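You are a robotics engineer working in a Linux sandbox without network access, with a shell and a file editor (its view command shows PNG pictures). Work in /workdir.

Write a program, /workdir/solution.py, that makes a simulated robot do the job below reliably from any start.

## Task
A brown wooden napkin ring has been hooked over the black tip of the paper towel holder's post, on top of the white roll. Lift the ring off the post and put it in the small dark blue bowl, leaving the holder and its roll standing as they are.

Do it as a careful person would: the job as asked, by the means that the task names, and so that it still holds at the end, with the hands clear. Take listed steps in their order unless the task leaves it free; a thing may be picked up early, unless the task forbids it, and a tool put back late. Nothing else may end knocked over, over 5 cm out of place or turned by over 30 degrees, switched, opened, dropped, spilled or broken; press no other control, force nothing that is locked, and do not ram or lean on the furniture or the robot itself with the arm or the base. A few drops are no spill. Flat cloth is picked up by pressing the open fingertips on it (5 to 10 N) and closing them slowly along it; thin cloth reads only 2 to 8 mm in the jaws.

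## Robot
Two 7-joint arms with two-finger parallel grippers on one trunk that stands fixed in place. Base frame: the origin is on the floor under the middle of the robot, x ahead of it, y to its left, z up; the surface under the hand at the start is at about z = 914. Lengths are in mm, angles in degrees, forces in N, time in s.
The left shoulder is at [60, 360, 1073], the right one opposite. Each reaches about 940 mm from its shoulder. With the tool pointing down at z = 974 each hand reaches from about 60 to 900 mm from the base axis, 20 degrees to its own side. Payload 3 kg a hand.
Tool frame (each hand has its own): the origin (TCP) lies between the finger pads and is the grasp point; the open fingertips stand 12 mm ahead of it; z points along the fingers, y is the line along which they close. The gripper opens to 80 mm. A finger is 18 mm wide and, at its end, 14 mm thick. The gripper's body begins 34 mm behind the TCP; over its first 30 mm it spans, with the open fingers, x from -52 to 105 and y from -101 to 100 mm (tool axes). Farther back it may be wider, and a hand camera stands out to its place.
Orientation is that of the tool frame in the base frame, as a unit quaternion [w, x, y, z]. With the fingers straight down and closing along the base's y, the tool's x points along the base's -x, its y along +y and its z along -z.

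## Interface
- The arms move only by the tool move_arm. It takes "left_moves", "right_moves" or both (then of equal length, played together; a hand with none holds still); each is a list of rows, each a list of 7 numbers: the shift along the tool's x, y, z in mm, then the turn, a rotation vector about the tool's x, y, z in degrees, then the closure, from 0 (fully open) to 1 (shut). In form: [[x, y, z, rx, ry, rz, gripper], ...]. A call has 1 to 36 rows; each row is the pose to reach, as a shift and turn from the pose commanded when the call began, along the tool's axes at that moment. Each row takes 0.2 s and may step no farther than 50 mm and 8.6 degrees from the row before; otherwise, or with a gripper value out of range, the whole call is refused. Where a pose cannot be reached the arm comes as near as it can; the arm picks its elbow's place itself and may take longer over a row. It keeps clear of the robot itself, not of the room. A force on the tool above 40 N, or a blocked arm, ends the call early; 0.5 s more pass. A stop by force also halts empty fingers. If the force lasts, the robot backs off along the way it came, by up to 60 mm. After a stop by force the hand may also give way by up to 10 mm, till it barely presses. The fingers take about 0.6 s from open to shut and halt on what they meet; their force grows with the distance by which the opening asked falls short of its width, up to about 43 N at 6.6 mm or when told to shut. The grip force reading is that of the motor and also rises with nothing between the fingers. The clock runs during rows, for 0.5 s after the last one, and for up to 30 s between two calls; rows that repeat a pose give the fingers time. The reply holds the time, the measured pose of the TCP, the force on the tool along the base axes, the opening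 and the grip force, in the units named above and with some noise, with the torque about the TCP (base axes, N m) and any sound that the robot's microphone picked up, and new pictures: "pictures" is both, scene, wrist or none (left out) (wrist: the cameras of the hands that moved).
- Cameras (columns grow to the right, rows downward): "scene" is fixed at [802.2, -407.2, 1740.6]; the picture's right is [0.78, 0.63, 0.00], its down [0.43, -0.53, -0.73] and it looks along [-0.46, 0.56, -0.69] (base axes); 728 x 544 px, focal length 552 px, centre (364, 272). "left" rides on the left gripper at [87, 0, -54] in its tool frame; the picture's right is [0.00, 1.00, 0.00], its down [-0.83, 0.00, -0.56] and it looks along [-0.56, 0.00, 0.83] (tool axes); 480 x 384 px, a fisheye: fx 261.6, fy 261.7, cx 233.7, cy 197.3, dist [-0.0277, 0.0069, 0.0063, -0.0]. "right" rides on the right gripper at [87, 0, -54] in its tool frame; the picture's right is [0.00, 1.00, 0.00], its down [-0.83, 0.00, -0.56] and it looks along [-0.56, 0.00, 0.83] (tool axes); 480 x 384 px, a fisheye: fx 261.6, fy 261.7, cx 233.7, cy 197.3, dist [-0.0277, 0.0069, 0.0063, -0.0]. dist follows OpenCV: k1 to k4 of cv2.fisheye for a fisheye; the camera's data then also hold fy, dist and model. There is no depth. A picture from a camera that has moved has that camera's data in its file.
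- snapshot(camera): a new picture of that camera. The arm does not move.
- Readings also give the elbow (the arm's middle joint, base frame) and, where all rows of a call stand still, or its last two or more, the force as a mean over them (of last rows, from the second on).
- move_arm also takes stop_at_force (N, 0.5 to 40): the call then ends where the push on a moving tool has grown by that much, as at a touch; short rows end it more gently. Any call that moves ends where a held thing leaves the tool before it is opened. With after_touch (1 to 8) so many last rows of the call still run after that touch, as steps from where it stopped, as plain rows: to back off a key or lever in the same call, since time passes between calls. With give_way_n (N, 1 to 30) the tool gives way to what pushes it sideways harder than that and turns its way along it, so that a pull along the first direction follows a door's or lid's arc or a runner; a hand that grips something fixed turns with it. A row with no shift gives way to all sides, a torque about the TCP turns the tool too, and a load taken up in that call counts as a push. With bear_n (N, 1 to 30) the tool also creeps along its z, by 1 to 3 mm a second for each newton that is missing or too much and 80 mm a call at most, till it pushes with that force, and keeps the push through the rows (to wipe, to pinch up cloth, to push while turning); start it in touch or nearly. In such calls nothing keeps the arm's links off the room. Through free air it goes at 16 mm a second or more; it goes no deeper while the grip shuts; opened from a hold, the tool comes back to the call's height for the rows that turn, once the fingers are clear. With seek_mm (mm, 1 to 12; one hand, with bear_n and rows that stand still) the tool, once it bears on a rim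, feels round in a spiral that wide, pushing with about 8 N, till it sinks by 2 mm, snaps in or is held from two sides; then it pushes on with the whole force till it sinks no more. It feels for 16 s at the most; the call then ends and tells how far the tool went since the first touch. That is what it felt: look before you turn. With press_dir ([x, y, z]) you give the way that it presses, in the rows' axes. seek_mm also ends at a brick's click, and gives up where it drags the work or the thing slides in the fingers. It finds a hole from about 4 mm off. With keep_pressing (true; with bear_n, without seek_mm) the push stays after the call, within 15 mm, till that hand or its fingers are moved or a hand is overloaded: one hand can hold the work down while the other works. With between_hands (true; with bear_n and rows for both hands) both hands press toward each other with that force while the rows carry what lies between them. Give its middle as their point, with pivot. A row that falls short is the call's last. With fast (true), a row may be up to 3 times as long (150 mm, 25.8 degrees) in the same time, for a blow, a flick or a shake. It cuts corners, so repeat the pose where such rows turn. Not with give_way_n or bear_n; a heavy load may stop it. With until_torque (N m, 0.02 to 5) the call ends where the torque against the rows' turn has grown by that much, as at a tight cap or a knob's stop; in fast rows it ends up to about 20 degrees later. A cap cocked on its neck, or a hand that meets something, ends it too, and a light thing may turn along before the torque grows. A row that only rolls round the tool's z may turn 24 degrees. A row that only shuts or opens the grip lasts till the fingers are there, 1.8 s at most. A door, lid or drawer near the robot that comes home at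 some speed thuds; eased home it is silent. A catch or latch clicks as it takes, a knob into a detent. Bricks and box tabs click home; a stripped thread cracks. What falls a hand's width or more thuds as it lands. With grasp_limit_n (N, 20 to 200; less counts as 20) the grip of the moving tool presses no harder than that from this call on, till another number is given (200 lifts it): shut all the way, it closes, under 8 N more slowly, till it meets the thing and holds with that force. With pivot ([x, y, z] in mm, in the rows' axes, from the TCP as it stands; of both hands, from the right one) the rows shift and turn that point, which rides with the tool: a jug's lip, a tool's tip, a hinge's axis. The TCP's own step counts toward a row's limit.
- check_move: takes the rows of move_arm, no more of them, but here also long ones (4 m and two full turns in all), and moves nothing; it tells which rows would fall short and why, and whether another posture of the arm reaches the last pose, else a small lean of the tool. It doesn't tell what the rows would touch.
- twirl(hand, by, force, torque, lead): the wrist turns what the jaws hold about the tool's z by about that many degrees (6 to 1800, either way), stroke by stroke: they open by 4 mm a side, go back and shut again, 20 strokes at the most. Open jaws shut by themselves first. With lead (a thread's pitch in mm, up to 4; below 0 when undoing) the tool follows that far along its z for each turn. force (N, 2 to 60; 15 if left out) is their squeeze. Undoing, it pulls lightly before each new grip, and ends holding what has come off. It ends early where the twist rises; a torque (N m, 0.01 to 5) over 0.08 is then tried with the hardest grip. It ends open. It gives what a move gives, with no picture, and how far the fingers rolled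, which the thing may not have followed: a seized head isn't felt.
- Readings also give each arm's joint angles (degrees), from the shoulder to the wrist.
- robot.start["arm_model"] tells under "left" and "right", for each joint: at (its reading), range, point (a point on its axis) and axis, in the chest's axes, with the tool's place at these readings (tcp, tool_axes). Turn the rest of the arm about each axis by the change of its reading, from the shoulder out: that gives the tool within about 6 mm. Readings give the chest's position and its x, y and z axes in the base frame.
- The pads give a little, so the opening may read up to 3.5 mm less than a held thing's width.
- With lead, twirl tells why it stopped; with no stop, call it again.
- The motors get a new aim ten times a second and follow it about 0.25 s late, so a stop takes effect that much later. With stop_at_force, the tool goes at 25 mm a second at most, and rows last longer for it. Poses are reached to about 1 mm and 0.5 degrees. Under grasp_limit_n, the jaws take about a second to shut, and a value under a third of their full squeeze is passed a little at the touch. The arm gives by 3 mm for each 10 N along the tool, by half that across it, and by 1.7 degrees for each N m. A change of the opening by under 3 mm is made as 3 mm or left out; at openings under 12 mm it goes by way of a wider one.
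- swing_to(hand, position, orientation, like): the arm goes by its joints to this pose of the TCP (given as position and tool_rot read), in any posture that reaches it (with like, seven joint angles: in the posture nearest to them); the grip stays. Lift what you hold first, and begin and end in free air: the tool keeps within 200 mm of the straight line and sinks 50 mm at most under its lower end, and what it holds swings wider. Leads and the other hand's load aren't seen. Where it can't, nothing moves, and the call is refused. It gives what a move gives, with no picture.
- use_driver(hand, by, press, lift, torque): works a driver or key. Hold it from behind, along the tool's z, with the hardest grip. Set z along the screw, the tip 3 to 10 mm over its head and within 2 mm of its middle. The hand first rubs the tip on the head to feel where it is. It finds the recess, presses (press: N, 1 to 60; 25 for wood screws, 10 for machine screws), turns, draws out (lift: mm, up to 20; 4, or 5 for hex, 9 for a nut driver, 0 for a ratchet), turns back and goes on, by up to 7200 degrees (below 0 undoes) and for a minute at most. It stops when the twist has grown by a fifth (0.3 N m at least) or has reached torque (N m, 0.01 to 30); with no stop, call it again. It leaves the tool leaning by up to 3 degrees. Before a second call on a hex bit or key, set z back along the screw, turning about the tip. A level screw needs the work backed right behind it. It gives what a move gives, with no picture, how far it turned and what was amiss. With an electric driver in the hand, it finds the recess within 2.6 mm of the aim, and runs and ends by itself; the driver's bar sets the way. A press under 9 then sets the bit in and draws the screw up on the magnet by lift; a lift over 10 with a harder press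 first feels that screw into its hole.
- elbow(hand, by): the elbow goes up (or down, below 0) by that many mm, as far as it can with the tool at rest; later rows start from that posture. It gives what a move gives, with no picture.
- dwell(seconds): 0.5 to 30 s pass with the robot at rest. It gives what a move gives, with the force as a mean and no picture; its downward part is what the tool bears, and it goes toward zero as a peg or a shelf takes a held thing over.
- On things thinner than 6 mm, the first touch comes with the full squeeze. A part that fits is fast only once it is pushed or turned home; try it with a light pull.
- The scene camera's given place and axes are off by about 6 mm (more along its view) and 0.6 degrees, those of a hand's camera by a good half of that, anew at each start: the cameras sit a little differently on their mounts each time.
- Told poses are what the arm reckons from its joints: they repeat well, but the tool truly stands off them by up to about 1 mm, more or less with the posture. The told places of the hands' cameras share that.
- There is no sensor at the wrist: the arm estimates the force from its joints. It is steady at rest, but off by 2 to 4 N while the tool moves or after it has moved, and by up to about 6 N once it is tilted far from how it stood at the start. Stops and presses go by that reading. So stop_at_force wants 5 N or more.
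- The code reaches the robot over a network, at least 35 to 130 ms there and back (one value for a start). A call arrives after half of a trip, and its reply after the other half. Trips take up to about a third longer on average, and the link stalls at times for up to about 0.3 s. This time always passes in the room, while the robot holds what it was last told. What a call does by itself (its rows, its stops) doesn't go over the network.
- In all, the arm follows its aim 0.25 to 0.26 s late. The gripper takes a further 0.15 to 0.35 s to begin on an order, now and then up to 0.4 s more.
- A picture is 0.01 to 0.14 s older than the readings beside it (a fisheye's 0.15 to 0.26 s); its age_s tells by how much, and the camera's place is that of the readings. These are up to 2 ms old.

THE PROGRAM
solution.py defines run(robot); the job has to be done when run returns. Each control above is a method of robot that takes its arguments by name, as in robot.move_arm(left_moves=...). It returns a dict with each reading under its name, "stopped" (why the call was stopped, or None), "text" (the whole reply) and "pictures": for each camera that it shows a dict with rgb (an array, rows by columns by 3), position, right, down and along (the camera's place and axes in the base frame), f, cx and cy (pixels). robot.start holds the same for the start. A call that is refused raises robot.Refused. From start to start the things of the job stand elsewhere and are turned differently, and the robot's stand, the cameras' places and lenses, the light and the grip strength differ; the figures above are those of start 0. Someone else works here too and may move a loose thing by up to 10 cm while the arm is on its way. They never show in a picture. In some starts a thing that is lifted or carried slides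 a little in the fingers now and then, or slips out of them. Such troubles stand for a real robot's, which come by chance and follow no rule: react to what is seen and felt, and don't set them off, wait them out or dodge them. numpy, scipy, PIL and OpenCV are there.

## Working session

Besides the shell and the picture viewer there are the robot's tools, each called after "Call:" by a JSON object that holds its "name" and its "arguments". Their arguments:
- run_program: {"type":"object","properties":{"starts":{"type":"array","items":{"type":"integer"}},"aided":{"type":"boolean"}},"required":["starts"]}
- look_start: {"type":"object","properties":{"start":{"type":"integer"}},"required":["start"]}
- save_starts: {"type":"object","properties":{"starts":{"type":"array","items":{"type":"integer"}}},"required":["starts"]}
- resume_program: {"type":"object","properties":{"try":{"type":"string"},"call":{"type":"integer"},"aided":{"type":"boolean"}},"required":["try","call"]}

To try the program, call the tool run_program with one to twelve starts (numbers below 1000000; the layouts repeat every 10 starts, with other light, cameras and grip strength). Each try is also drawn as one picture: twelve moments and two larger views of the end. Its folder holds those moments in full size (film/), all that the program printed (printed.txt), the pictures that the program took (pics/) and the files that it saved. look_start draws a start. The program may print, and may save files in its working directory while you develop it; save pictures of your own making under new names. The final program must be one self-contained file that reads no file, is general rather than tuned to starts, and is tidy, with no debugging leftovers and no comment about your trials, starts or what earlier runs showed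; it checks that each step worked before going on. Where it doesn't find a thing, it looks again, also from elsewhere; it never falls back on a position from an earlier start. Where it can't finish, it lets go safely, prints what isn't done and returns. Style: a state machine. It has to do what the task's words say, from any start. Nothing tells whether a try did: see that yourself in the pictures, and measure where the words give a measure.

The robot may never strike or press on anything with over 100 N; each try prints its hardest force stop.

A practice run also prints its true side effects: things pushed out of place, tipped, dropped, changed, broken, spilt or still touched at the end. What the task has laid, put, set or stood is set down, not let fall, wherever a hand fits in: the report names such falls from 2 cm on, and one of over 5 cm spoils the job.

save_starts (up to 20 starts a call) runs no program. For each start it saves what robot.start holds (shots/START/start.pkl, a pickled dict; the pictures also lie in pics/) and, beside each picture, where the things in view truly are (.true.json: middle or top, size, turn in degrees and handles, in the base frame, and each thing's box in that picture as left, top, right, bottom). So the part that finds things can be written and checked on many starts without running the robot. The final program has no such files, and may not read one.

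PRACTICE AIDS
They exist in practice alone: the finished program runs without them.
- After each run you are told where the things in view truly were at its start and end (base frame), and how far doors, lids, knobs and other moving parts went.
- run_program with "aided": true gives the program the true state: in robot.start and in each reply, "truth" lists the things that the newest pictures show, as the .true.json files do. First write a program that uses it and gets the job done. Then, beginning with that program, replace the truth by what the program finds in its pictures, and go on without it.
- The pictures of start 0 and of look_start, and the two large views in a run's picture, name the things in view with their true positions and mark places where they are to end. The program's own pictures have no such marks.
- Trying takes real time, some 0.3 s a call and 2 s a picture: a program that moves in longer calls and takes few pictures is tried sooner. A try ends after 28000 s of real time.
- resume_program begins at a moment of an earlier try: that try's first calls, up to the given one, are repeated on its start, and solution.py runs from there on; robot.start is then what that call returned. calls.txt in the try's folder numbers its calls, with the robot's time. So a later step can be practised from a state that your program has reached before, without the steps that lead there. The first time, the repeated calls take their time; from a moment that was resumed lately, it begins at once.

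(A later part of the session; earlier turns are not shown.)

View /workdir/dev/a.png

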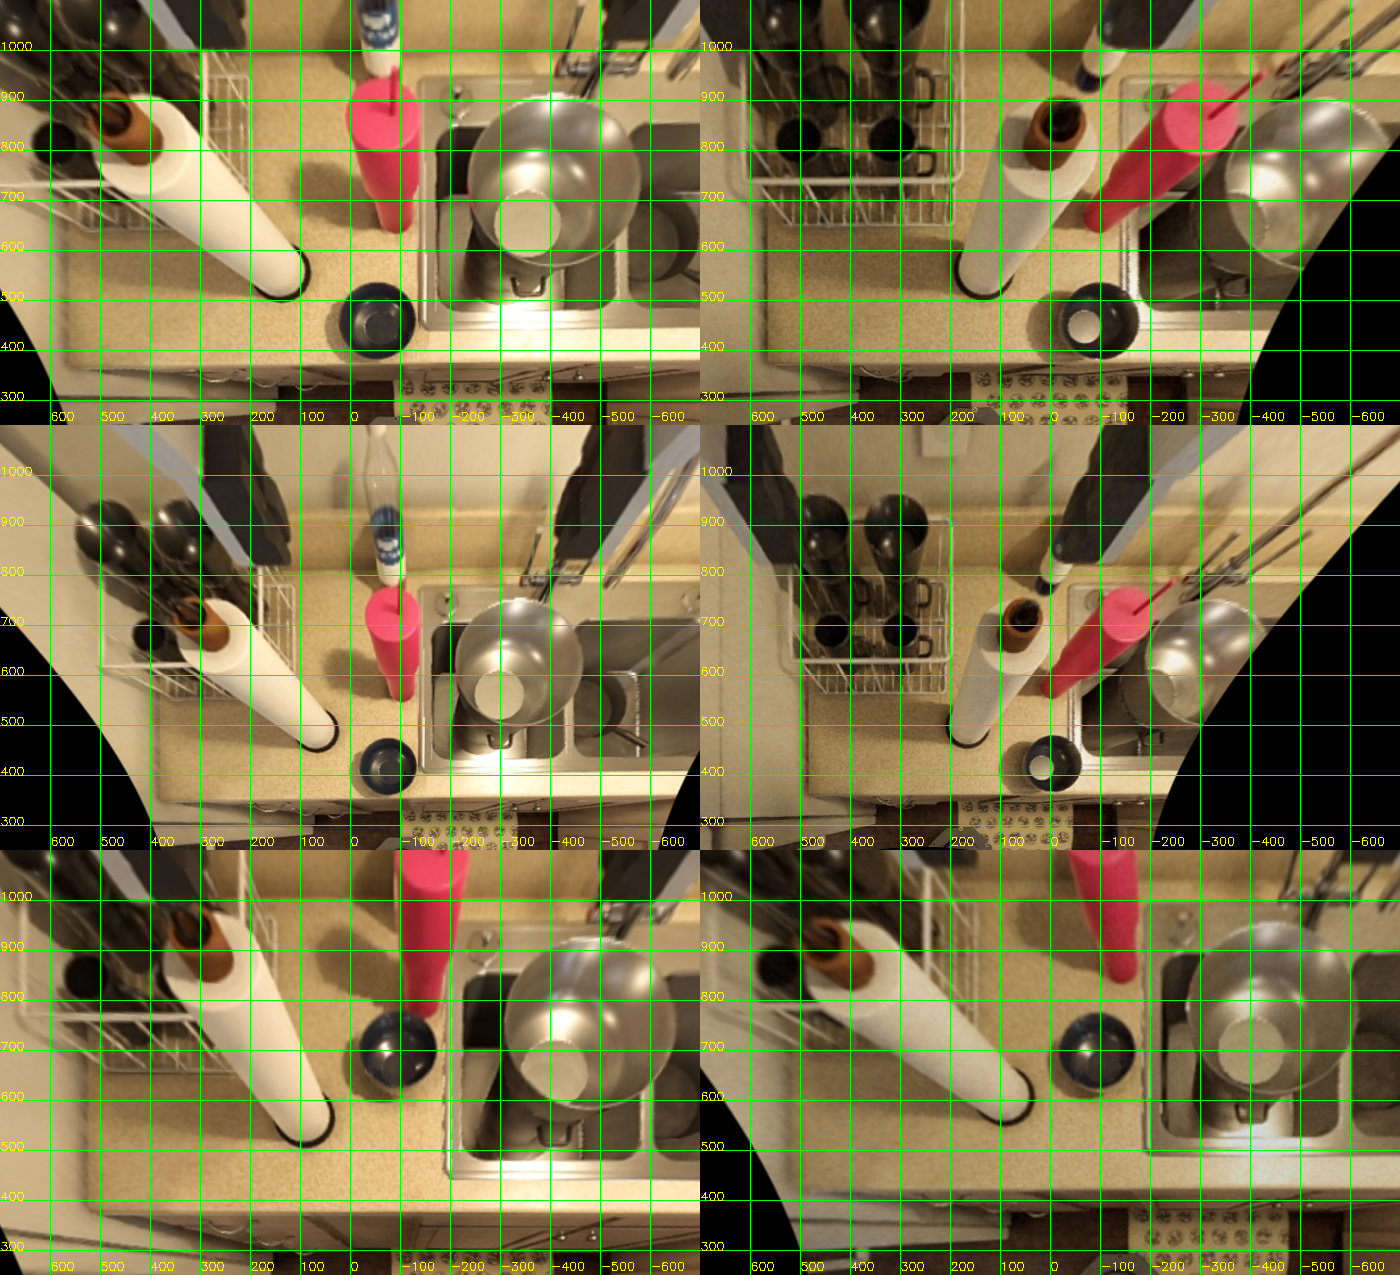

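```bash
cd /workdir; cat > solution.py <<'E'
import pickle
import numpy as np
from scipy.spatial.transform import Rotation as Rot

def pose(r, side):
    w,x,y,z = r[side+'_tool_rot']
    return np.array(r[side+'_position'],float), Rot.from_quat([x,y,z,w])

def att(heading, lean=0):
    return Rot.from_euler('z',heading,degrees=True)*Rot.from_euler('y',180-lean,degrees=True)

class A:
    def __init__(s, robot):
        s.robot=robot; s.r=robot.start; s.log=[('start',robot.start)]; s.grip={'left':0,'right':0}
    def rows(s, side, p, R, step, n=None):
        p0,R0=pose(s.r,side)
        d=R0.inv().apply(p-p0); w=(R0.inv()*R).as_rotvec(degrees=True)
        n=n or int(max(2,np.ceil(np.linalg.norm(d)/step),np.ceil(np.linalg.norm(w)/7)))
        return [[*map(float,d*i/n),*map(float,w*i/n),s.grip[side]] for i in range(1,n+1)]
    def call(s, tag, **kw):
        s.r=s.robot.move_arm(**kw); s.log.append((tag,s.r)); r=s.r
        print(tag, r['time_s'], r['stopped'], r['right_position'], r['right_force'], r['right_width'], r['right_grasp_force'], r['right_joint angles'], r['right_elbow'])
        return r
    def go(s, tag, side, p, R, step=35, **kw):
        return s.call(tag, **{side+'_moves':s.rows(side,np.array(p,float),R,step)}, **kw)

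def run(robot):
    a=A(robot)
    try: job(a)
    finally: pickle.dump(a.log,open('log.pkl','wb'))

def job(a):
    T={t['name']:t for t in a.r['truth']}
    ring=np.array(T['napkin ring']['centre']); bowl=np.array(T['dark blue bowl']['centre'])
    a.go('park','left',[300,270,1450],att(-25),pictures='wrist')
    h=np.hypot(ring[0]-60,ring[1]+360); head=np.degrees(np.arctan2(ring[1]+360,ring[0]-60))
    for lean in range(0,35):
        l=np.radians(lean)
        if np.hypot(h-207*np.sin(l)-88*np.cos(l),1270-1073+207*np.cos(l)-88*np.sin(l))<695: break
    R=att(head,lean); z=R.apply([0,0,1]); print('lean',lean,head,z)
    g=ring+[0,0,9]; back=np.array([np.cos(np.radians(head)),np.sin(np.radians(head)),0])
    a.go('view1','right',g-z*100-back*50,R,pictures='wrist')
    a.go('view2','right',g-z*45,R,pictures='both')
    a.go('down','right',g,R,step=10,pictures='both')
    a.grip['right']=1
    r=a.call('close',right_moves=[[0,0,0,0,0,0,1]]*2,pictures='both')
    print(r['text'])
    a.go('lift','right',g+[0,0,48],R,step=8,pictures='both')
    R2=att(10)
    r=a.go('over','right',[bowl[0],bowl[1],1268],R2,step=25,pictures='both')
    for t in r['truth']: print(t)
    T.update({t['name']:t for t in r['truth']}); bowl=np.array(T['dark blue bowl']['centre'])
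    r=a.go('over2','right',[bowl[0],bowl[1],1100],R2,step=25,pictures='wrist')
    r=a.go('over3','right',[bowl[0],bowl[1],1010],R2,step=25,pictures='both')
    r=a.go('over4','right',[bowl[0],bowl[1],965],R2,step=15,pictures='wrist')
    r=a.go('touch','right',[bowl[0],bowl[1],930],R2,step=1.5,pictures='both',stop_at_force=5)
    print(r['text'])
    a.grip['right']=1-58/80
    r=a.call('open',right_moves=[[0,0,0,0,0,0,a.grip['right']]]*2,pictures='both')
    r=a.go('up','right',[bowl[0],bowl[1],1050],R2,step=20,pictures='wrist')
    a.grip['right']=0
    r=a.go('up2','right',[bowl[0],bowl[1],1250],R2,step=35,pictures='both')
E
```

```text
(no output)
```

Call:
{"name": "run_program", "arguments": {"starts": [0], "aided": true}}

```text
start 0: the program ran to its end; ended at 27 s after 14 calls; force stops 0; side effects: none; picture: runs/002_start0/film.png
truly, at the start (base frame, mm): napkin ring middle [560.0, 140.0, 1209.0], turned -90.0 degrees; dark blue bowl middle [447.0, -58.0, 942.0], turned -53.0 degrees; paper towel roll middle [560.0, 140.0, 1059.0], turned -90.0 degrees; pink straw cup lid middle [668.0, -90.0, 1135.0], turned -90.0 degrees
truly, at the end (base frame, mm): napkin ring middle [447.0, -58.0, 933.0], turned -125.0 degrees; dark blue bowl middle [447.0, -58.0, 942.0], turned -53.0 degrees; pink straw cup lid middle [668.0, -90.0, 1135.0], turned -90.0 degrees; paper towel roll middle [560.0, 140.0, 1059.0], turned -90.0 degrees; pink straw cup middle [668.0, -90.0, 1009.0], turned -90.0 degrees; paper towel holder middle [560.0, 140.0, 1064.0], turned -90.0 degrees
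0, 61.0], 'yaw': -90.0, 'tilt': 0, 'foot_top_z': [1104.0, 1165.0]}
{'name': 'paper towel roll', 'centre': [560.0, 140.0, 1059.0], 'size': [94.0, 94.0, 275.0], 'yaw': -90.0, 'tilt': 0, 'foot_top_z': [922.0, 1197.0]}
{'name': 'pink straw cup', 'centre': [668.0, -90.0, 1009.0], 'size': [94.0, 94.0, 190.0], 'yaw': -90.0, 'tilt': 0, 'foot_top_z': [914.0, 1104.0]}
{'name': 'paper towel holder', 'centre': [560.0, 140.0, 1064.0], 'size': [120.0, 120.0, 300.0], 'yaw': -90.0, 'tilt': 0, 'foot_top_z': [914.0, 1214.0]}
over2 15.3 None [446.7, -57.3, 1099.9] [-0.3, 0.0, 1.2] 46.5 43.4 [23.9, -11.3, 13.4, 126.6, 2.7, 64.3, 25.7] [68.0, -335.8, 1399.0]
over3 16.8 None [447.2, -58.1, 1009.9] [-1.6, -0.4, 0.8] 46.5 43.1 [23.7, -5.3, 14.0, 134.2, 2.1, 51.1, 26.1] [97.9, -321.0, 1395.1]
over4 18.0 None [446.9, -57.8, 965.7] [-0.8, 0.6, 1.9] 46.5 43.2 [23.6, -1.1, 14.4, 136.9, 0.2, 44.2, 28.1] [118.9, -312.0, 1391.0]
touch 21.8 stopped in row 15 (right hand): the force on the tool changed by as much as was asked; the commanded pose now lies on the row's line, as far along as the tool got [447.4, -57.5, 946.3] [-0.4, -1.0, 2.3] 46.5 43.4 [23.6, 1.1, 14.4, 137.7, -0.6, 41.3, 28.7] [131.1, -307.0, 1386.9]
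time_s: 21.8
left_position: [300.0, 269.8, 1450.0]
left_tool_rot: [0.0, 0.216, 0.976, 0.002]
left_force: [-0.2, -2.3, 0.8]
left_torque: [0.28, 0.21, 0.08]
left_width: 80.0
left_grasp_force: 0.0
left_joint angles: [10.3, -34.7, 4.7, 91.8, 2.9, 122.7, -9.2]
left_elbow: [-51.8, 372.8, 1379.9]
right_position: [447.4, -57.5, 946.3]
right_tool_rot: [0.0, -0.085, 0.996, -0.001]
right_force: [-0.4, -1.0, 2.3]
right_torque: [0.15, -0.09, 0.12]
right_width: 46.5
right_grasp_force: 43.4
right_joint angles: [23.6, 1.1, 14.4, 137.7, -0.6, 41.3, 28.7]
right_elbow: [131.1, -307.0, 1386.9]
right joints allow a turn about the tool's z of: [90.0, -230.0]
chest position: [0.0, -0.1, 1073.0]
chest axes: [[1.0, 0.0, 0.0], [0.0, 1.0, 0.0], [0.0, 0.0, 1.0]]
stopped in row 15 (right hand): the force on the tool changed by as much as was asked; the commanded pose now lies on the row's line, as far along as the tool got
open 23.2 None [447.4, -57.5, 946.3] [-0.5, -0.8, 2.3] 57.5 0.0 [23.6, 1.1, 14.4, 137.7, -0.6, 41.3, 28.7] [131.1, -307.0, 1386.9]
up 25.1 None [446.7, -58.9, 1050.1] [-2.5, 1.5, 1.9] 57.5 0.1 [23.5, -8.8, 14.0, 131.7, 2.9, 56.7, 25.5] [80.0, -329.9, 1398.2]
up2 26.9 None [446.4, -58.1, 1250.1] [-0.8, -0.1, 1.5] 79.5 0.1 [22.7, -12.6, 13.4, 105.9, 2.7, 86.4, 25.5] [61.0, -338.9, 1398.9]
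```

```bash
cd /workdir; ls runs/002_start0 runs/002_start0/pics runs/002_start0/film | tr '\n' ' '; cut -c1-260 runs/002_start0/printed.txt | grep -v '^left\|^chest\|^{' | head -22; cat runs/002_start0/calls.txt | cut -c1-150
```

```text
runs/002_start0: calls.txt film film.png log.pkl pics printed.txt solution.py  runs/002_start0/film: 00_0s.png 01_5s.png 02_7s.png 03_9s.png 04_11s.png 05_13s.png 06_13s.png 07_17s.png 08_22s.png 09_23s.png 10_27s.png 11_27s.png  runs/002_start0/pics: 000_left.json 000_left.png 000_right.json 000_right.png 000_scene.json 000_scene.png 001_left.json 001_left.png 002_right.json 002_right.png 003_right.json 003_right.png 003_scene.json 003_scene.png 004_right.json 004_right.png 004_scene.json 004_scene.png 005_right.json 005_right.png 005_scene.json 005_scene.png 006_right.json 006_right.png 006_scene.json 006_scene.png 007_right.json 007_right.png 007_scene.json 007_scene.png 008_right.json 008_right.png 009_right.json 009_right.png 009_scene.json 009_scene.png 010_right.json 010_right.png 011_right.json 011_right.png 011_scene.json 011_scene.png 012_right.json 012_right.png 012_scene.json 012_scene.png 013_right.json 013_right.png 014_right.json 014_right.png 014_scene.json 014_scene.png park 1.4 None [386.4, -137.6, 1422.0] [-1.6, 1.4, 1.3] 80.0 0.0 [21.2, -17.0, 9.4, 83.0, 2.9, 113.8, 31.4] [42.1, -352.9, 1398.9]
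lean 12 45.0 [ 0.14701577  0.14701577 -0.9781476 ]
view1 3.6 None [509.5, 90.7, 1315.8] [-1.2, -1.1, 2.3] 80.0 0.1 [29.5, 10.6, 18.3, 72.6, -3.7, 85.2, 2.0] [165.0, -271.2, 1368.9]
view2 5.0 None [553.5, 132.9, 1262.0] [-0.9, -1.0, 1.4] 80.0 0.1 [31.9, 21.9, 18.1, 65.0, -7.4, 82.0, 3.3] [207.9, -237.1, 1337.0]
down 6.6 None [559.8, 139.7, 1217.9] [-1.7, 0.5, 1.5] 80.0 0.1 [31.4, 21.8, 18.0, 71.8, -7.4, 75.4, 3.6] [209.0, -239.0, 1337.2]
close 8.6 None [559.8, 139.8, 1217.8] [-1.8, 0.1, 1.1] 46.5 42.5 [31.5, 21.7, 18.0, 71.8, -7.4, 75.4, 3.6] [209.0, -239.0, 1337.2]
time_s: 8.6
right_position: [559.8, 139.8, 1217.8]
right_tool_rot: [0.097, -0.381, 0.919, 0.039]
right_force: [-1.8, 0.1, 1.1]
right_mean force: [-1.79, 0.31, 1.23]
right_torque: [0.0, -0.26, 0.06]
right_width: 46.5
right_grasp_force: 42.5
right_joint angles: [31.5, 21.7, 18.0, 71.8, -7.4, 75.4, 3.6]
right_elbow: [209.0, -239.0, 1337.2]
right joints allow a turn about the tool's z of: [120.0, -220.0]
lift 10.6 None [559.9, 140.1, 1265.8] [0.0, -0.4, 0.1] 46.5 43.2 [33.1, 25.1, 17.9, 59.5, -8.4, 84.5, 3.6] [218.0, -227.0, 1326.1]
over 13.3 None [446.7, -58.4, 1268.7] [-0.3, 0.6, 1.3] 46.5 42.9 [23.9, -11.8, 12.2, 102.3, 2.8, 89.4, 26.2] [66.2, -338.0, 1398.9]
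over2 15.3 None [446.7, -57.3, 1099.9] [-0.3, 0.0, 1.2] 46.5 43.4 [23.9, -11.3, 13.4, 126.6, 2.7, 64.3, 25.7] [68.0, -335.8, 1399.0]
over3 16.8 None [447.2, -58.1, 1009.9] [-1.6, -0.4, 0.8] 46.5 43.1 [23.7, -5.3, 14.0, 134.2, 2.1, 51.1, 26.1] [97.9, -321.0, 1395.1]
over4 18.0 None [446.9, -57.8, 965.7] [-0.8, 0.6, 1.9] 46.5 43.2 [23.6, -1.1, 14.4, 136.9, 0.2, 44.2, 28.1] [118.9, -312.0, 1391.0]
1 1.4 s move_arm
2 3.6 s move_arm
3 5.0 s move_arm
4 6.6 s move_arm
5 8.6 s move_arm
6 10.6 s move_arm
7 13.3 s move_arm
8 15.3 s move_arm
9 16.8 s move_arm
10 18.0 s move_arm
11 21.8 s move_arm
12 23.2 s move_arm
13 25.1 s move_arm
14 26.9 s move_arm
```

View /workdir/runs/002_start0/film.png

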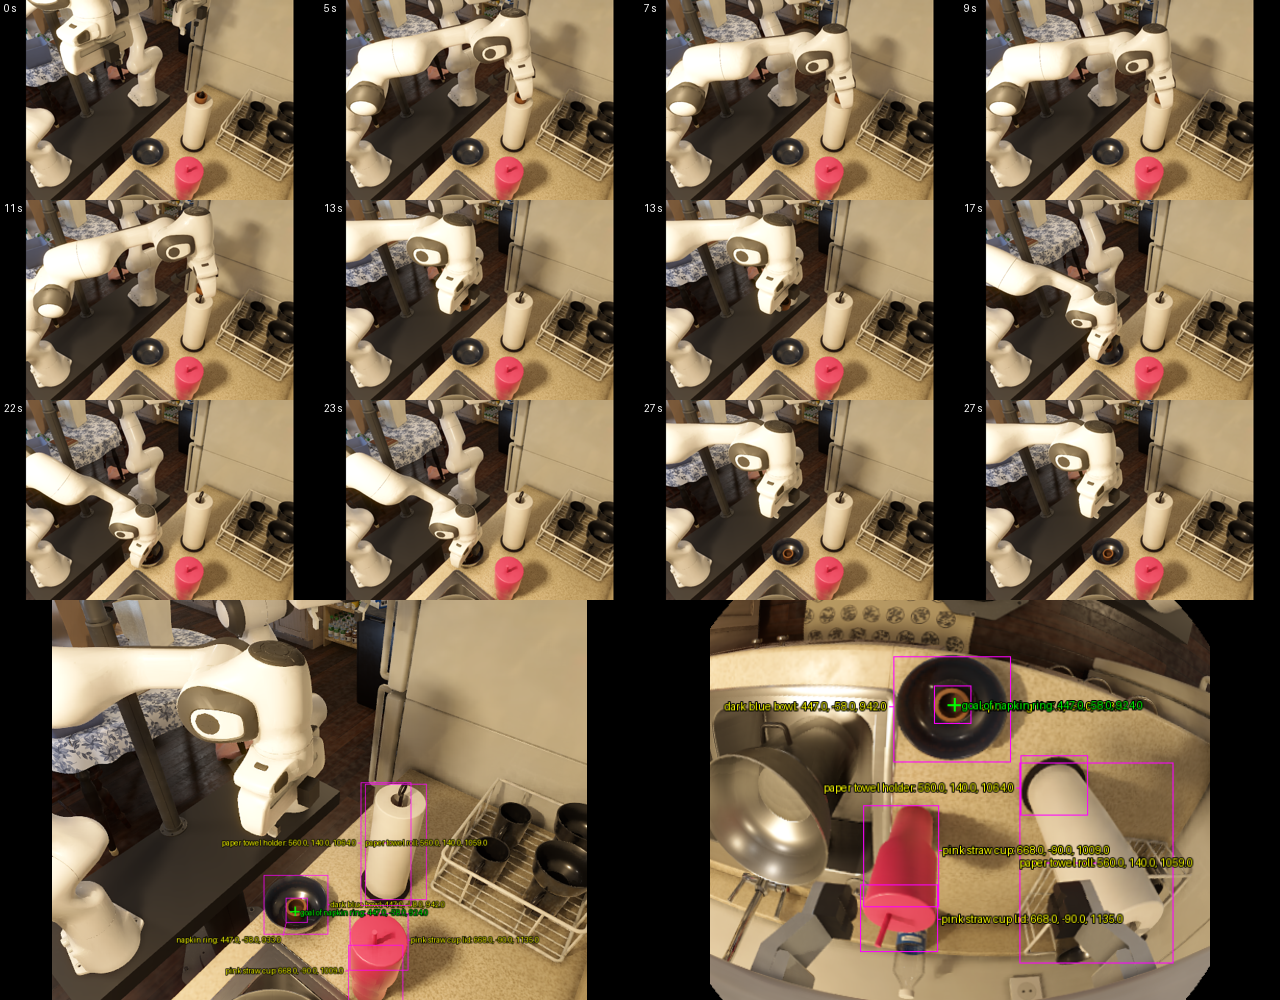

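```bash
cd /workdir; cat > dev/mont.py <<'E'
import sys, glob, cv2, numpy as np, os
def mont(files,out,cols=4,size=(480,384)):
    ims=[]
    for f in files:
        im=cv2.imread(f) if isinstance(f,str) else f
        im=cv2.resize(im,size,interpolation=cv2.INTER_AREA)
        if isinstance(f,str): cv2.putText(im,os.path.basename(f)[:-4],(5,18),0,0.55,(0,255,0),2)
        ims.append(im)
    while len(ims)%cols: ims.append(np.zeros_like(ims[0]))
    cv2.imwrite(out,np.vstack([np.hstack(ims[i:i+cols]) for i in range(0,len(ims),cols)]))
if __name__=='__main__':
    mont(sys.argv[2:],'dev/a.png',int(sys.argv[1]))
E
python3 dev/mont.py 4 runs/002_start0/pics/001_left.png runs/002_start0/pics/00[2-9]_right.png runs/002_start0/pics/01[1-3]_right.png
```

```text
(no output)
```

View /workdir/dev/a.png

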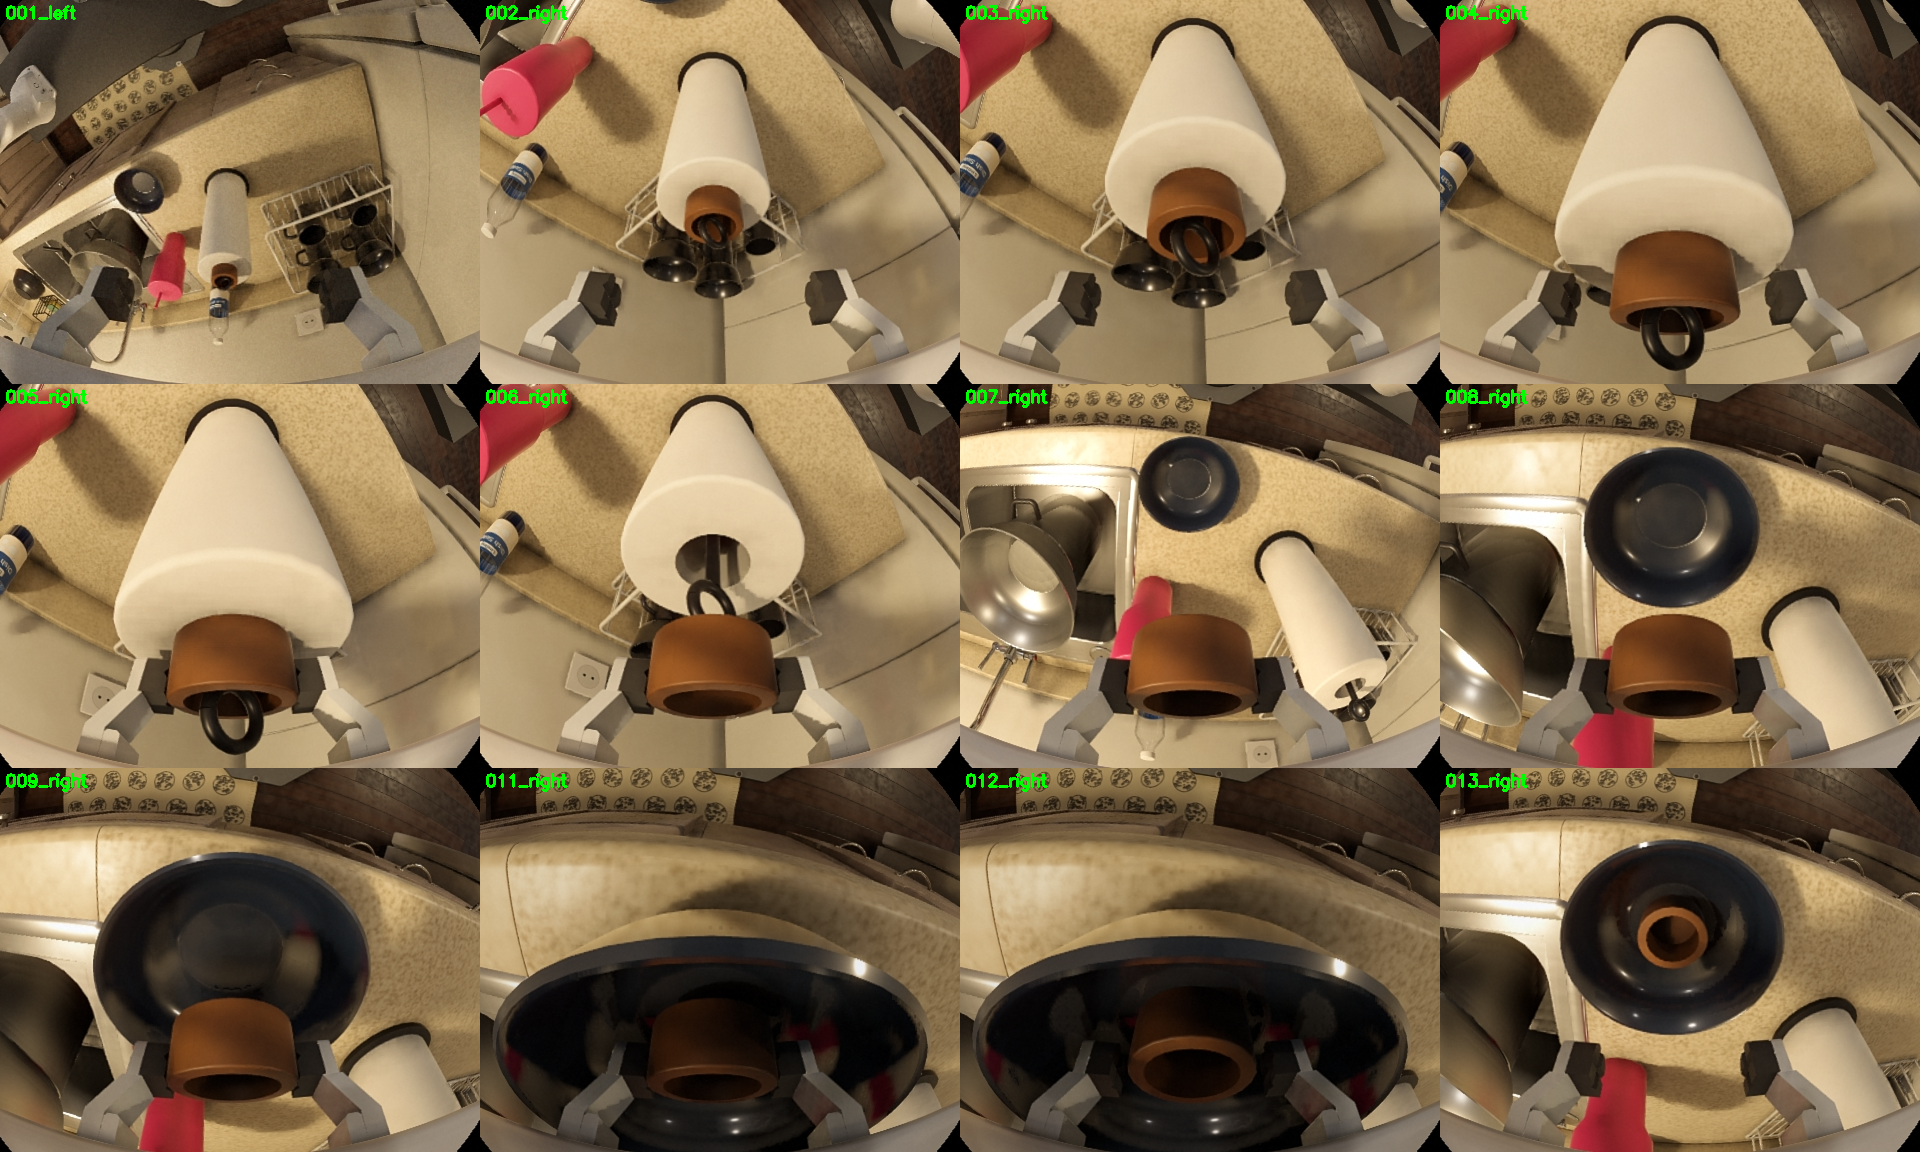

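Call:
{"name": "run_program", "arguments": {"starts": [1,2,3,4,5,6,7,8,9,10,11,12], "aided": true}}

```text
start 1: the program ran to its end; ended at 26 s after 14 calls; force stops 0; side effects: none; picture: runs/003_start1/film.png
truly, at the start (base frame, mm): napkin ring middle [610.0, 90.0, 1209.0], turned -90.0 degrees; dark blue bowl middle [669.0, -105.0, 942.0], turned -24.0 degrees; paper towel roll middle [610.0, 90.0, 1059.0], turned -90.0 degrees
truly, at the end (base frame, mm): napkin ring middle [666.0, -106.0, 933.0], turned -125.0 degrees; dark blue bowl middle [669.0, -105.0, 942.0], turned -24.0 degrees; pink straw cup lid middle [868.0, -140.0, 1135.0], turned -90.0 degrees; paper towel roll middle [610.0, 90.0, 1059.0], turned -90.0 degrees; pink straw cup middle [868.0, -140.0, 1009.0], turned -90.0 degrees; bottle of dish soap cap middle [990.0, -120.0, 1149.0], turned -90.0 degrees; paper towel holder middle [610.0, 90.0, 1064.0], turned -90.0 degrees; bottle of dish soap middle [990.0, -120.0, 1028.0], turned -90.0 degrees; steel mixing bowl middle [695.0, -397.0, 976.0], turned -90.0 degrees
truly, parts that move: kitchen sink hot tap turns from 0 (shut) to 85 (open) degrees: 0 at the start, 0 to 0 on the way, 0 at the end
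0, 'tilt': 0, 'foot_top_z': [1142.0, 1156.0]}
{'name': 'paper towel holder', 'centre': [610.0, 90.0, 1064.0], 'size': [120.0, 120.0, 300.0], 'yaw': -90.0, 'tilt': 0, 'foot_top_z': [914.0, 1214.0]}
{'name': 'bottle of dish soap', 'centre': [990.0, -120.0, 1028.0], 'size': [68.0, 68.0, 228.0], 'yaw': -90.0, 'tilt': 0, 'foot_top_z': [914.0, 1142.0]}
{'name': 'steel mixing bowl', 'centre': [695.0, -397.0, 976.0], 'size': [270.0, 263.0, 116.0], 'yaw': -90.0, 'tilt': 0, 'foot_top_z': [918.0, 1034.0]}
over2 15.5 None [668.5, -104.7, 1100.0] [-0.7, 1.1, 0.2] 45.7 28.7 [11.0, 19.5, 14.0, 88.6, -5.0, 72.5, 15.8] [234.1, -305.9, 1344.0]
over3 16.9 None [668.7, -104.4, 1009.4] [-1.3, 2.6, 0.2] 45.7 28.6 [11.1, 23.2, 13.4, 96.6, -5.7, 61.1, 16.3] [251.0, -303.1, 1331.9]
over4 18.1 None [668.9, -104.6, 965.2] [0.0, 2.4, -2.5] 45.7 28.2 [11.4, 25.7, 12.9, 99.7, -6.6, 54.9, 16.9] [262.0, -301.0, 1322.9]
touch 20.9 stopped in row 12 (right hand): the force on the tool changed by as much as was asked; the commanded pose now lies on the row's line, as far along as the tool got [669.2, -104.7, 952.5] [0.2, 1.0, -2.0] 45.7 28.8 [11.7, 26.9, 12.6, 99.8, -7.1, 54.2, 17.2] [266.9, -299.0, 1318.0]
time_s: 20.9
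left_position: [299.9, 270.2, 1449.7]
left_tool_rot: [0.001, 0.215, 0.977, -0.001]
left_force: [0.9, -1.5, -2.1]
left_torque: [0.27, 0.28, -0.09]
left_width: 79.9
left_grasp_force: 0.0
left_joint angles: [21.8, -34.5, -0.6, 91.9, -0.3, 122.5, -3.7]
left_elbow: [-42.9, 402.0, 1380.1]
right_position: [669.2, -104.7, 952.5]
right_tool_rot: [0.0, -0.086, 0.996, -0.001]
right_force: [0.2, 1.0, -2.0]
right_torque: [-0.09, -0.03, -0.02]
right_width: 45.7
right_grasp_force: 28.8
right_joint angles: [11.7, 26.9, 12.6, 99.8, -7.1, 54.2, 17.2]
right_elbow: [266.9, -299.0, 1318.0]
right joints allow a turn about the tool's z of: [110.0, -250.0]
chest position: [0.1, 0.1, 1073.1]
chest axes: [[1.0, 0.0, 0.0], [0.0, 1.0, 0.0], [0.0, 0.0, 1.0]]
stopped in row 12 (right hand): the force on the tool changed by as much as was asked; the commanded pose now lies on the row's line, as far along as the tool got
open 22.1 None [669.2, -104.7, 952.5] [0.1, 1.2, -2.5] 58.0 0.0 [11.7, 26.9, 12.6, 99.8, -7.2, 54.2, 17.2] [266.9, -299.0, 1318.0]
up 23.7 None [668.7, -105.2, 1051.1] [-0.9, 2.1, 0.5] 58.0 0.1 [11.3, 20.9, 13.4, 93.8, -5.3, 65.8, 15.6] [239.8, -304.9, 1339.9]
up2 25.7 None [668.7, -105.7, 1249.6] [0.3, 1.7, -0.1] 79.9 0.1 [13.3, 23.3, 13.5, 60.8, -5.1, 96.4, 15.3] [249.1, -296.1, 1332.1]

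start 2: the program ran to its end; ended at 26 s after 14 calls; force stops 0; side effects: none; picture: runs/003_start2/film.png
truly, at the start (base frame, mm): napkin ring middle [610.0, 140.0, 1209.0], turned -90.0 degrees; dark blue bowl middle [483.0, -58.0, 942.0], turned 91.0 degrees; paper towel roll middle [610.0, 140.0, 1059.0], turned -90.0 degrees
truly, at the end (base frame, mm): napkin ring middle [481.0, -59.0, 933.0], turned -126.0 degrees; dark blue bowl middle [483.0, -58.0, 942.0], turned 91.0 degrees; pink straw cup lid middle [735.0, -90.0, 1135.0], turned -90.0 degrees; paper towel roll middle [610.0, 140.0, 1059.0], turned -90.0 degrees; pink straw cup middle [735.0, -90.0, 1009.0], turned -90.0 degrees; paper towel holder middle [610.0, 140.0, 1064.0], turned -90.0 degrees
[96.0, 96.0, 61.0], 'yaw': -90.0, 'tilt': 0, 'foot_top_z': [1104.0, 1165.0]}
{'name': 'paper towel roll', 'centre': [610.0, 140.0, 1059.0], 'size': [94.0, 94.0, 275.0], 'yaw': -90.0, 'tilt': 0, 'foot_top_z': [922.0, 1197.0]}
{'name': 'pink straw cup', 'centre': [735.0, -90.0, 1009.0], 'size': [94.0, 94.0, 190.0], 'yaw': -90.0, 'tilt': 0, 'foot_top_z': [914.0, 1104.0]}
{'name': 'paper towel holder', 'centre': [610.0, 140.0, 1064.0], 'size': [120.0, 120.0, 300.0], 'yaw': -90.0, 'tilt': 0, 'foot_top_z': [914.0, 1214.0]}
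over2 15.5 None [484.1, -58.4, 1100.1] [2.1, 1.2, 0.9] 46.5 44.6 [30.5, -5.9, 4.8, 121.0, 0.5, 64.8, 25.2] [99.0, -329.0, 1396.1]
over3 16.8 None [482.8, -57.5, 1009.7] [1.2, -2.0, 2.4] 46.5 45.0 [30.3, -0.6, 5.3, 128.9, 0.0, 51.6, 25.3] [123.9, -313.9, 1390.1]
over4 18.0 None [482.7, -58.5, 965.0] [0.8, -3.0, 0.2] 46.5 45.3 [30.1, 3.3, 5.4, 131.4, -0.4, 45.3, 26.0] [143.0, -303.0, 1384.1]
touch 21.2 stopped in row 13 (right hand): the force on the tool changed by as much as was asked; the commanded pose now lies on the row's line, as far along as the tool got [483.0, -58.0, 949.5] [-1.6, -1.3, 1.3] 46.5 45.3 [30.1, 4.9, 5.5, 132.0, -0.7, 43.0, 26.3] [149.9, -299.0, 1380.9]
time_s: 21.2
left_position: [300.1, 269.8, 1450.0]
left_tool_rot: [0.002, 0.215, 0.977, -0.001]
left_force: [1.0, -0.9, -1.0]
left_torque: [0.1, 0.14, -0.07]
left_width: 80.1
left_grasp_force: 0.1
left_joint angles: [11.2, -34.7, 4.1, 91.8, 2.9, 122.6, -8.7]
left_elbow: [-50.9, 375.9, 1380.1]
right_position: [483.0, -58.0, 949.5]
right_tool_rot: [0.0, -0.085, 0.996, 0.0]
right_force: [-1.6, -1.3, 1.3]
right_torque: [0.07, -0.13, 0.04]
right_width: 46.5
right_grasp_force: 45.3
right_joint angles: [30.1, 4.9, 5.5, 132.0, -0.7, 43.0, 26.3]
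right_elbow: [149.9, -299.0, 1380.9]
right joints allow a turn about the tool's z of: [90.0, -230.0]
chest position: [-0.0, -0.1, 1072.9]
chest axes: [[1.0, 0.0, 0.0], [0.0, 1.0, 0.0], [0.0, 0.0, 1.0]]
stopped in row 13 (right hand): the force on the tool changed by as much as was asked; the commanded pose now lies on the row's line, as far along as the tool got
open 22.4 None [483.0, -58.0, 949.5] [-1.4, -1.3, 0.8] 57.5 0.0 [30.1, 4.9, 5.5, 132.0, -0.7, 43.0, 25.8] [149.9, -299.0, 1380.9]
up 24.2 None [483.1, -58.0, 1050.0] [0.8, -0.7, 0.7] 57.5 0.0 [29.6, -3.5, 5.8, 126.0, 0.4, 57.4, 25.5] [110.1, -322.0, 1393.0]
up2 26.0 None [483.3, -57.5, 1249.9] [1.1, -1.2, 0.3] 79.6 0.1 [28.7, -7.0, 6.4, 100.3, 0.7, 86.6, 25.2] [92.9, -331.1, 1396.9]

start 3: the program ran to its end; ended at 28 s after 14 calls; force stops 0; side effects: none; picture: runs/003_start3/film.png
truly, at the start (base frame, mm): napkin ring middle [610.0, 90.0, 1209.0], turned -90.0 degrees; dark blue bowl middle [548.0, -107.0, 942.0], turned 53.0 degrees; paper towel roll middle [610.0, 90.0, 1059.0], turned -90.0 degrees; pink straw cup lid middle [738.0, -140.0, 1135.0], turned -90.0 degrees
truly, at the end (base frame, mm): napkin ring middle [545.0, -108.0, 933.0], turned -125.0 degrees; dark blue bowl middle [548.0, -107.0, 942.0], turned 53.0 degrees; pink straw cup lid middle [738.0, -140.0, 1135.0], turned -90.0 degrees; paper towel roll middle [610.0, 90.0, 1059.0], turned -90.0 degrees; pink straw cup middle [738.0, -140.0, 1009.0], turned -90.0 degrees; paper towel holder middle [610.0, 90.0, 1064.0], turned -90.0 degrees; steel mixing bowl middle [695.0, -396.0, 976.0], turned -90.0 degrees
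, 'yaw': -90.0, 'tilt': 0, 'foot_top_z': [922.0, 1197.0]}
{'name': 'pink straw cup', 'centre': [738.0, -140.0, 1009.0], 'size': [94.0, 94.0, 190.0], 'yaw': -90.0, 'tilt': 0, 'foot_top_z': [914.0, 1104.0]}
{'name': 'paper towel holder', 'centre': [610.0, 90.0, 1064.0], 'size': [120.0, 120.0, 300.0], 'yaw': -90.0, 'tilt': 0, 'foot_top_z': [914.0, 1214.0]}
{'name': 'steel mixing bowl', 'centre': [695.0, -396.0, 976.0], 'size': [270.0, 263.0, 116.0], 'yaw': -90.0, 'tilt': 0, 'foot_top_z': [918.0, 1034.0]}
over2 17.0 None [548.7, -106.2, 1101.1] [1.0, -0.3, 2.0] 46.7 37.8 [13.0, -0.9, 14.3, 115.1, 0.2, 65.4, 17.2] [127.9, -323.1, 1390.0]
over3 18.3 None [548.4, -106.9, 1010.0] [1.8, 0.6, 1.0] 46.7 37.9 [13.2, 4.3, 14.4, 122.8, -1.4, 52.9, 18.4] [156.1, -316.1, 1382.0]
over4 19.7 None [547.3, -107.0, 964.3] [1.9, 0.3, 0.6] 46.7 38.0 [13.5, 8.1, 14.2, 125.5, -2.7, 46.6, 19.3] [176.0, -312.0, 1374.9]
touch 23.3 stopped in row 15 (right hand): the force on the tool changed by as much as was asked; the commanded pose now lies on the row's line, as far along as the tool got [548.0, -107.0, 946.1] [-0.2, 0.7, 1.1] 45.9 35.0 [13.6, 9.9, 14.0, 126.1, -3.5, 44.3, 19.8] [185.0, -308.9, 1370.0]
time_s: 23.3
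left_position: [299.9, 270.0, 1450.2]
left_tool_rot: [-0.001, 0.217, 0.976, 0.002]
left_force: [-0.3, 1.2, 0.4]
left_torque: [-0.02, -0.01, 0.1]
left_width: 80.0
left_grasp_force: 0.1
left_joint angles: [16.9, -34.3, 1.7, 91.6, 1.0, 122.8, -6.1]
left_elbow: [-46.0, 390.1, 1380.0]
right_position: [548.0, -107.0, 946.1]
right_tool_rot: [0.001, -0.087, 0.996, 0.0]
right_force: [-0.2, 0.7, 1.1]
right_torque: [-0.06, 0.1, -0.16]
right_width: 45.9
right_grasp_force: 35.0
right_joint angles: [13.6, 9.9, 14.0, 126.1, -3.5, 44.3, 19.8]
right_elbow: [185.0, -308.9, 1370.0]
right joints allow a turn about the tool's z of: [100.0, -260.0]
chest position: [0.1, 0.0, 1072.9]
chest axes: [[1.0, 0.0, 0.0], [0.0, 1.0, 0.0], [0.0, 0.0, 1.0]]
stopped in row 15 (right hand): the force on the tool changed by as much as was asked; the commanded pose now lies on the row's line, as far along as the tool got
open 24.5 None [548.0, -107.0, 946.1] [-0.2, 0.9, 0.5] 57.9 0.0 [13.6, 9.9, 14.0, 126.1, -3.5, 44.2, 19.8] [185.0, -308.9, 1370.0]
up 26.3 None [548.3, -107.2, 1050.4] [0.9, -1.1, -1.1] 57.9 0.0 [13.1, 1.8, 14.3, 119.4, -0.2, 59.2, 17.4] [143.0, -320.0, 1386.0]
up2 28.0 None [548.0, -106.9, 1249.8] [1.2, -0.8, -0.1] 80.0 0.1 [13.0, -1.5, 14.3, 93.9, 0.2, 87.5, 17.2] [124.9, -323.9, 1391.2]

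start 4: the program ran to its end; ended at 26 s after 14 calls; force stops 0; side effects: none; picture: runs/003_start4/film.png
truly, at the start (base frame, mm): napkin ring middle [560.0, 140.0, 1209.0], turned -90.0 degrees; dark blue bowl middle [527.0, -37.0, 942.0], turned 60.0 degrees; paper towel roll middle [560.0, 140.0, 1059.0], turned -90.0 degrees
truly, at the end (base frame, mm): napkin ring middle [525.0, -37.0, 933.0], turned -125.0 degrees; dark blue bowl middle [527.0, -37.0, 942.0], turned 60.0 degrees; pink straw cup lid middle [704.0, -90.0, 1135.0], turned -90.0 degrees; paper towel roll middle [560.0, 140.0, 1059.0], turned -90.0 degrees; pink straw cup middle [704.0, -90.0, 1009.0], turned -90.0 degrees; paper towel holder middle [560.0, 140.0, 1064.0], turned -90.0 degrees; bottle of dish soap cap middle [940.0, -70.0, 1149.0], turned -90.0 degrees; steel mixing bowl middle [645.0, -347.0, 976.0], turned -90.0 degrees
truly, parts that move: cutlery top drawer slides from 0 (shut) to 380 (open) mm: 0 at the start, 0 to 0 on the way, 0 at the end
': -90.0, 'tilt': 0, 'foot_top_z': [914.0, 1104.0]}
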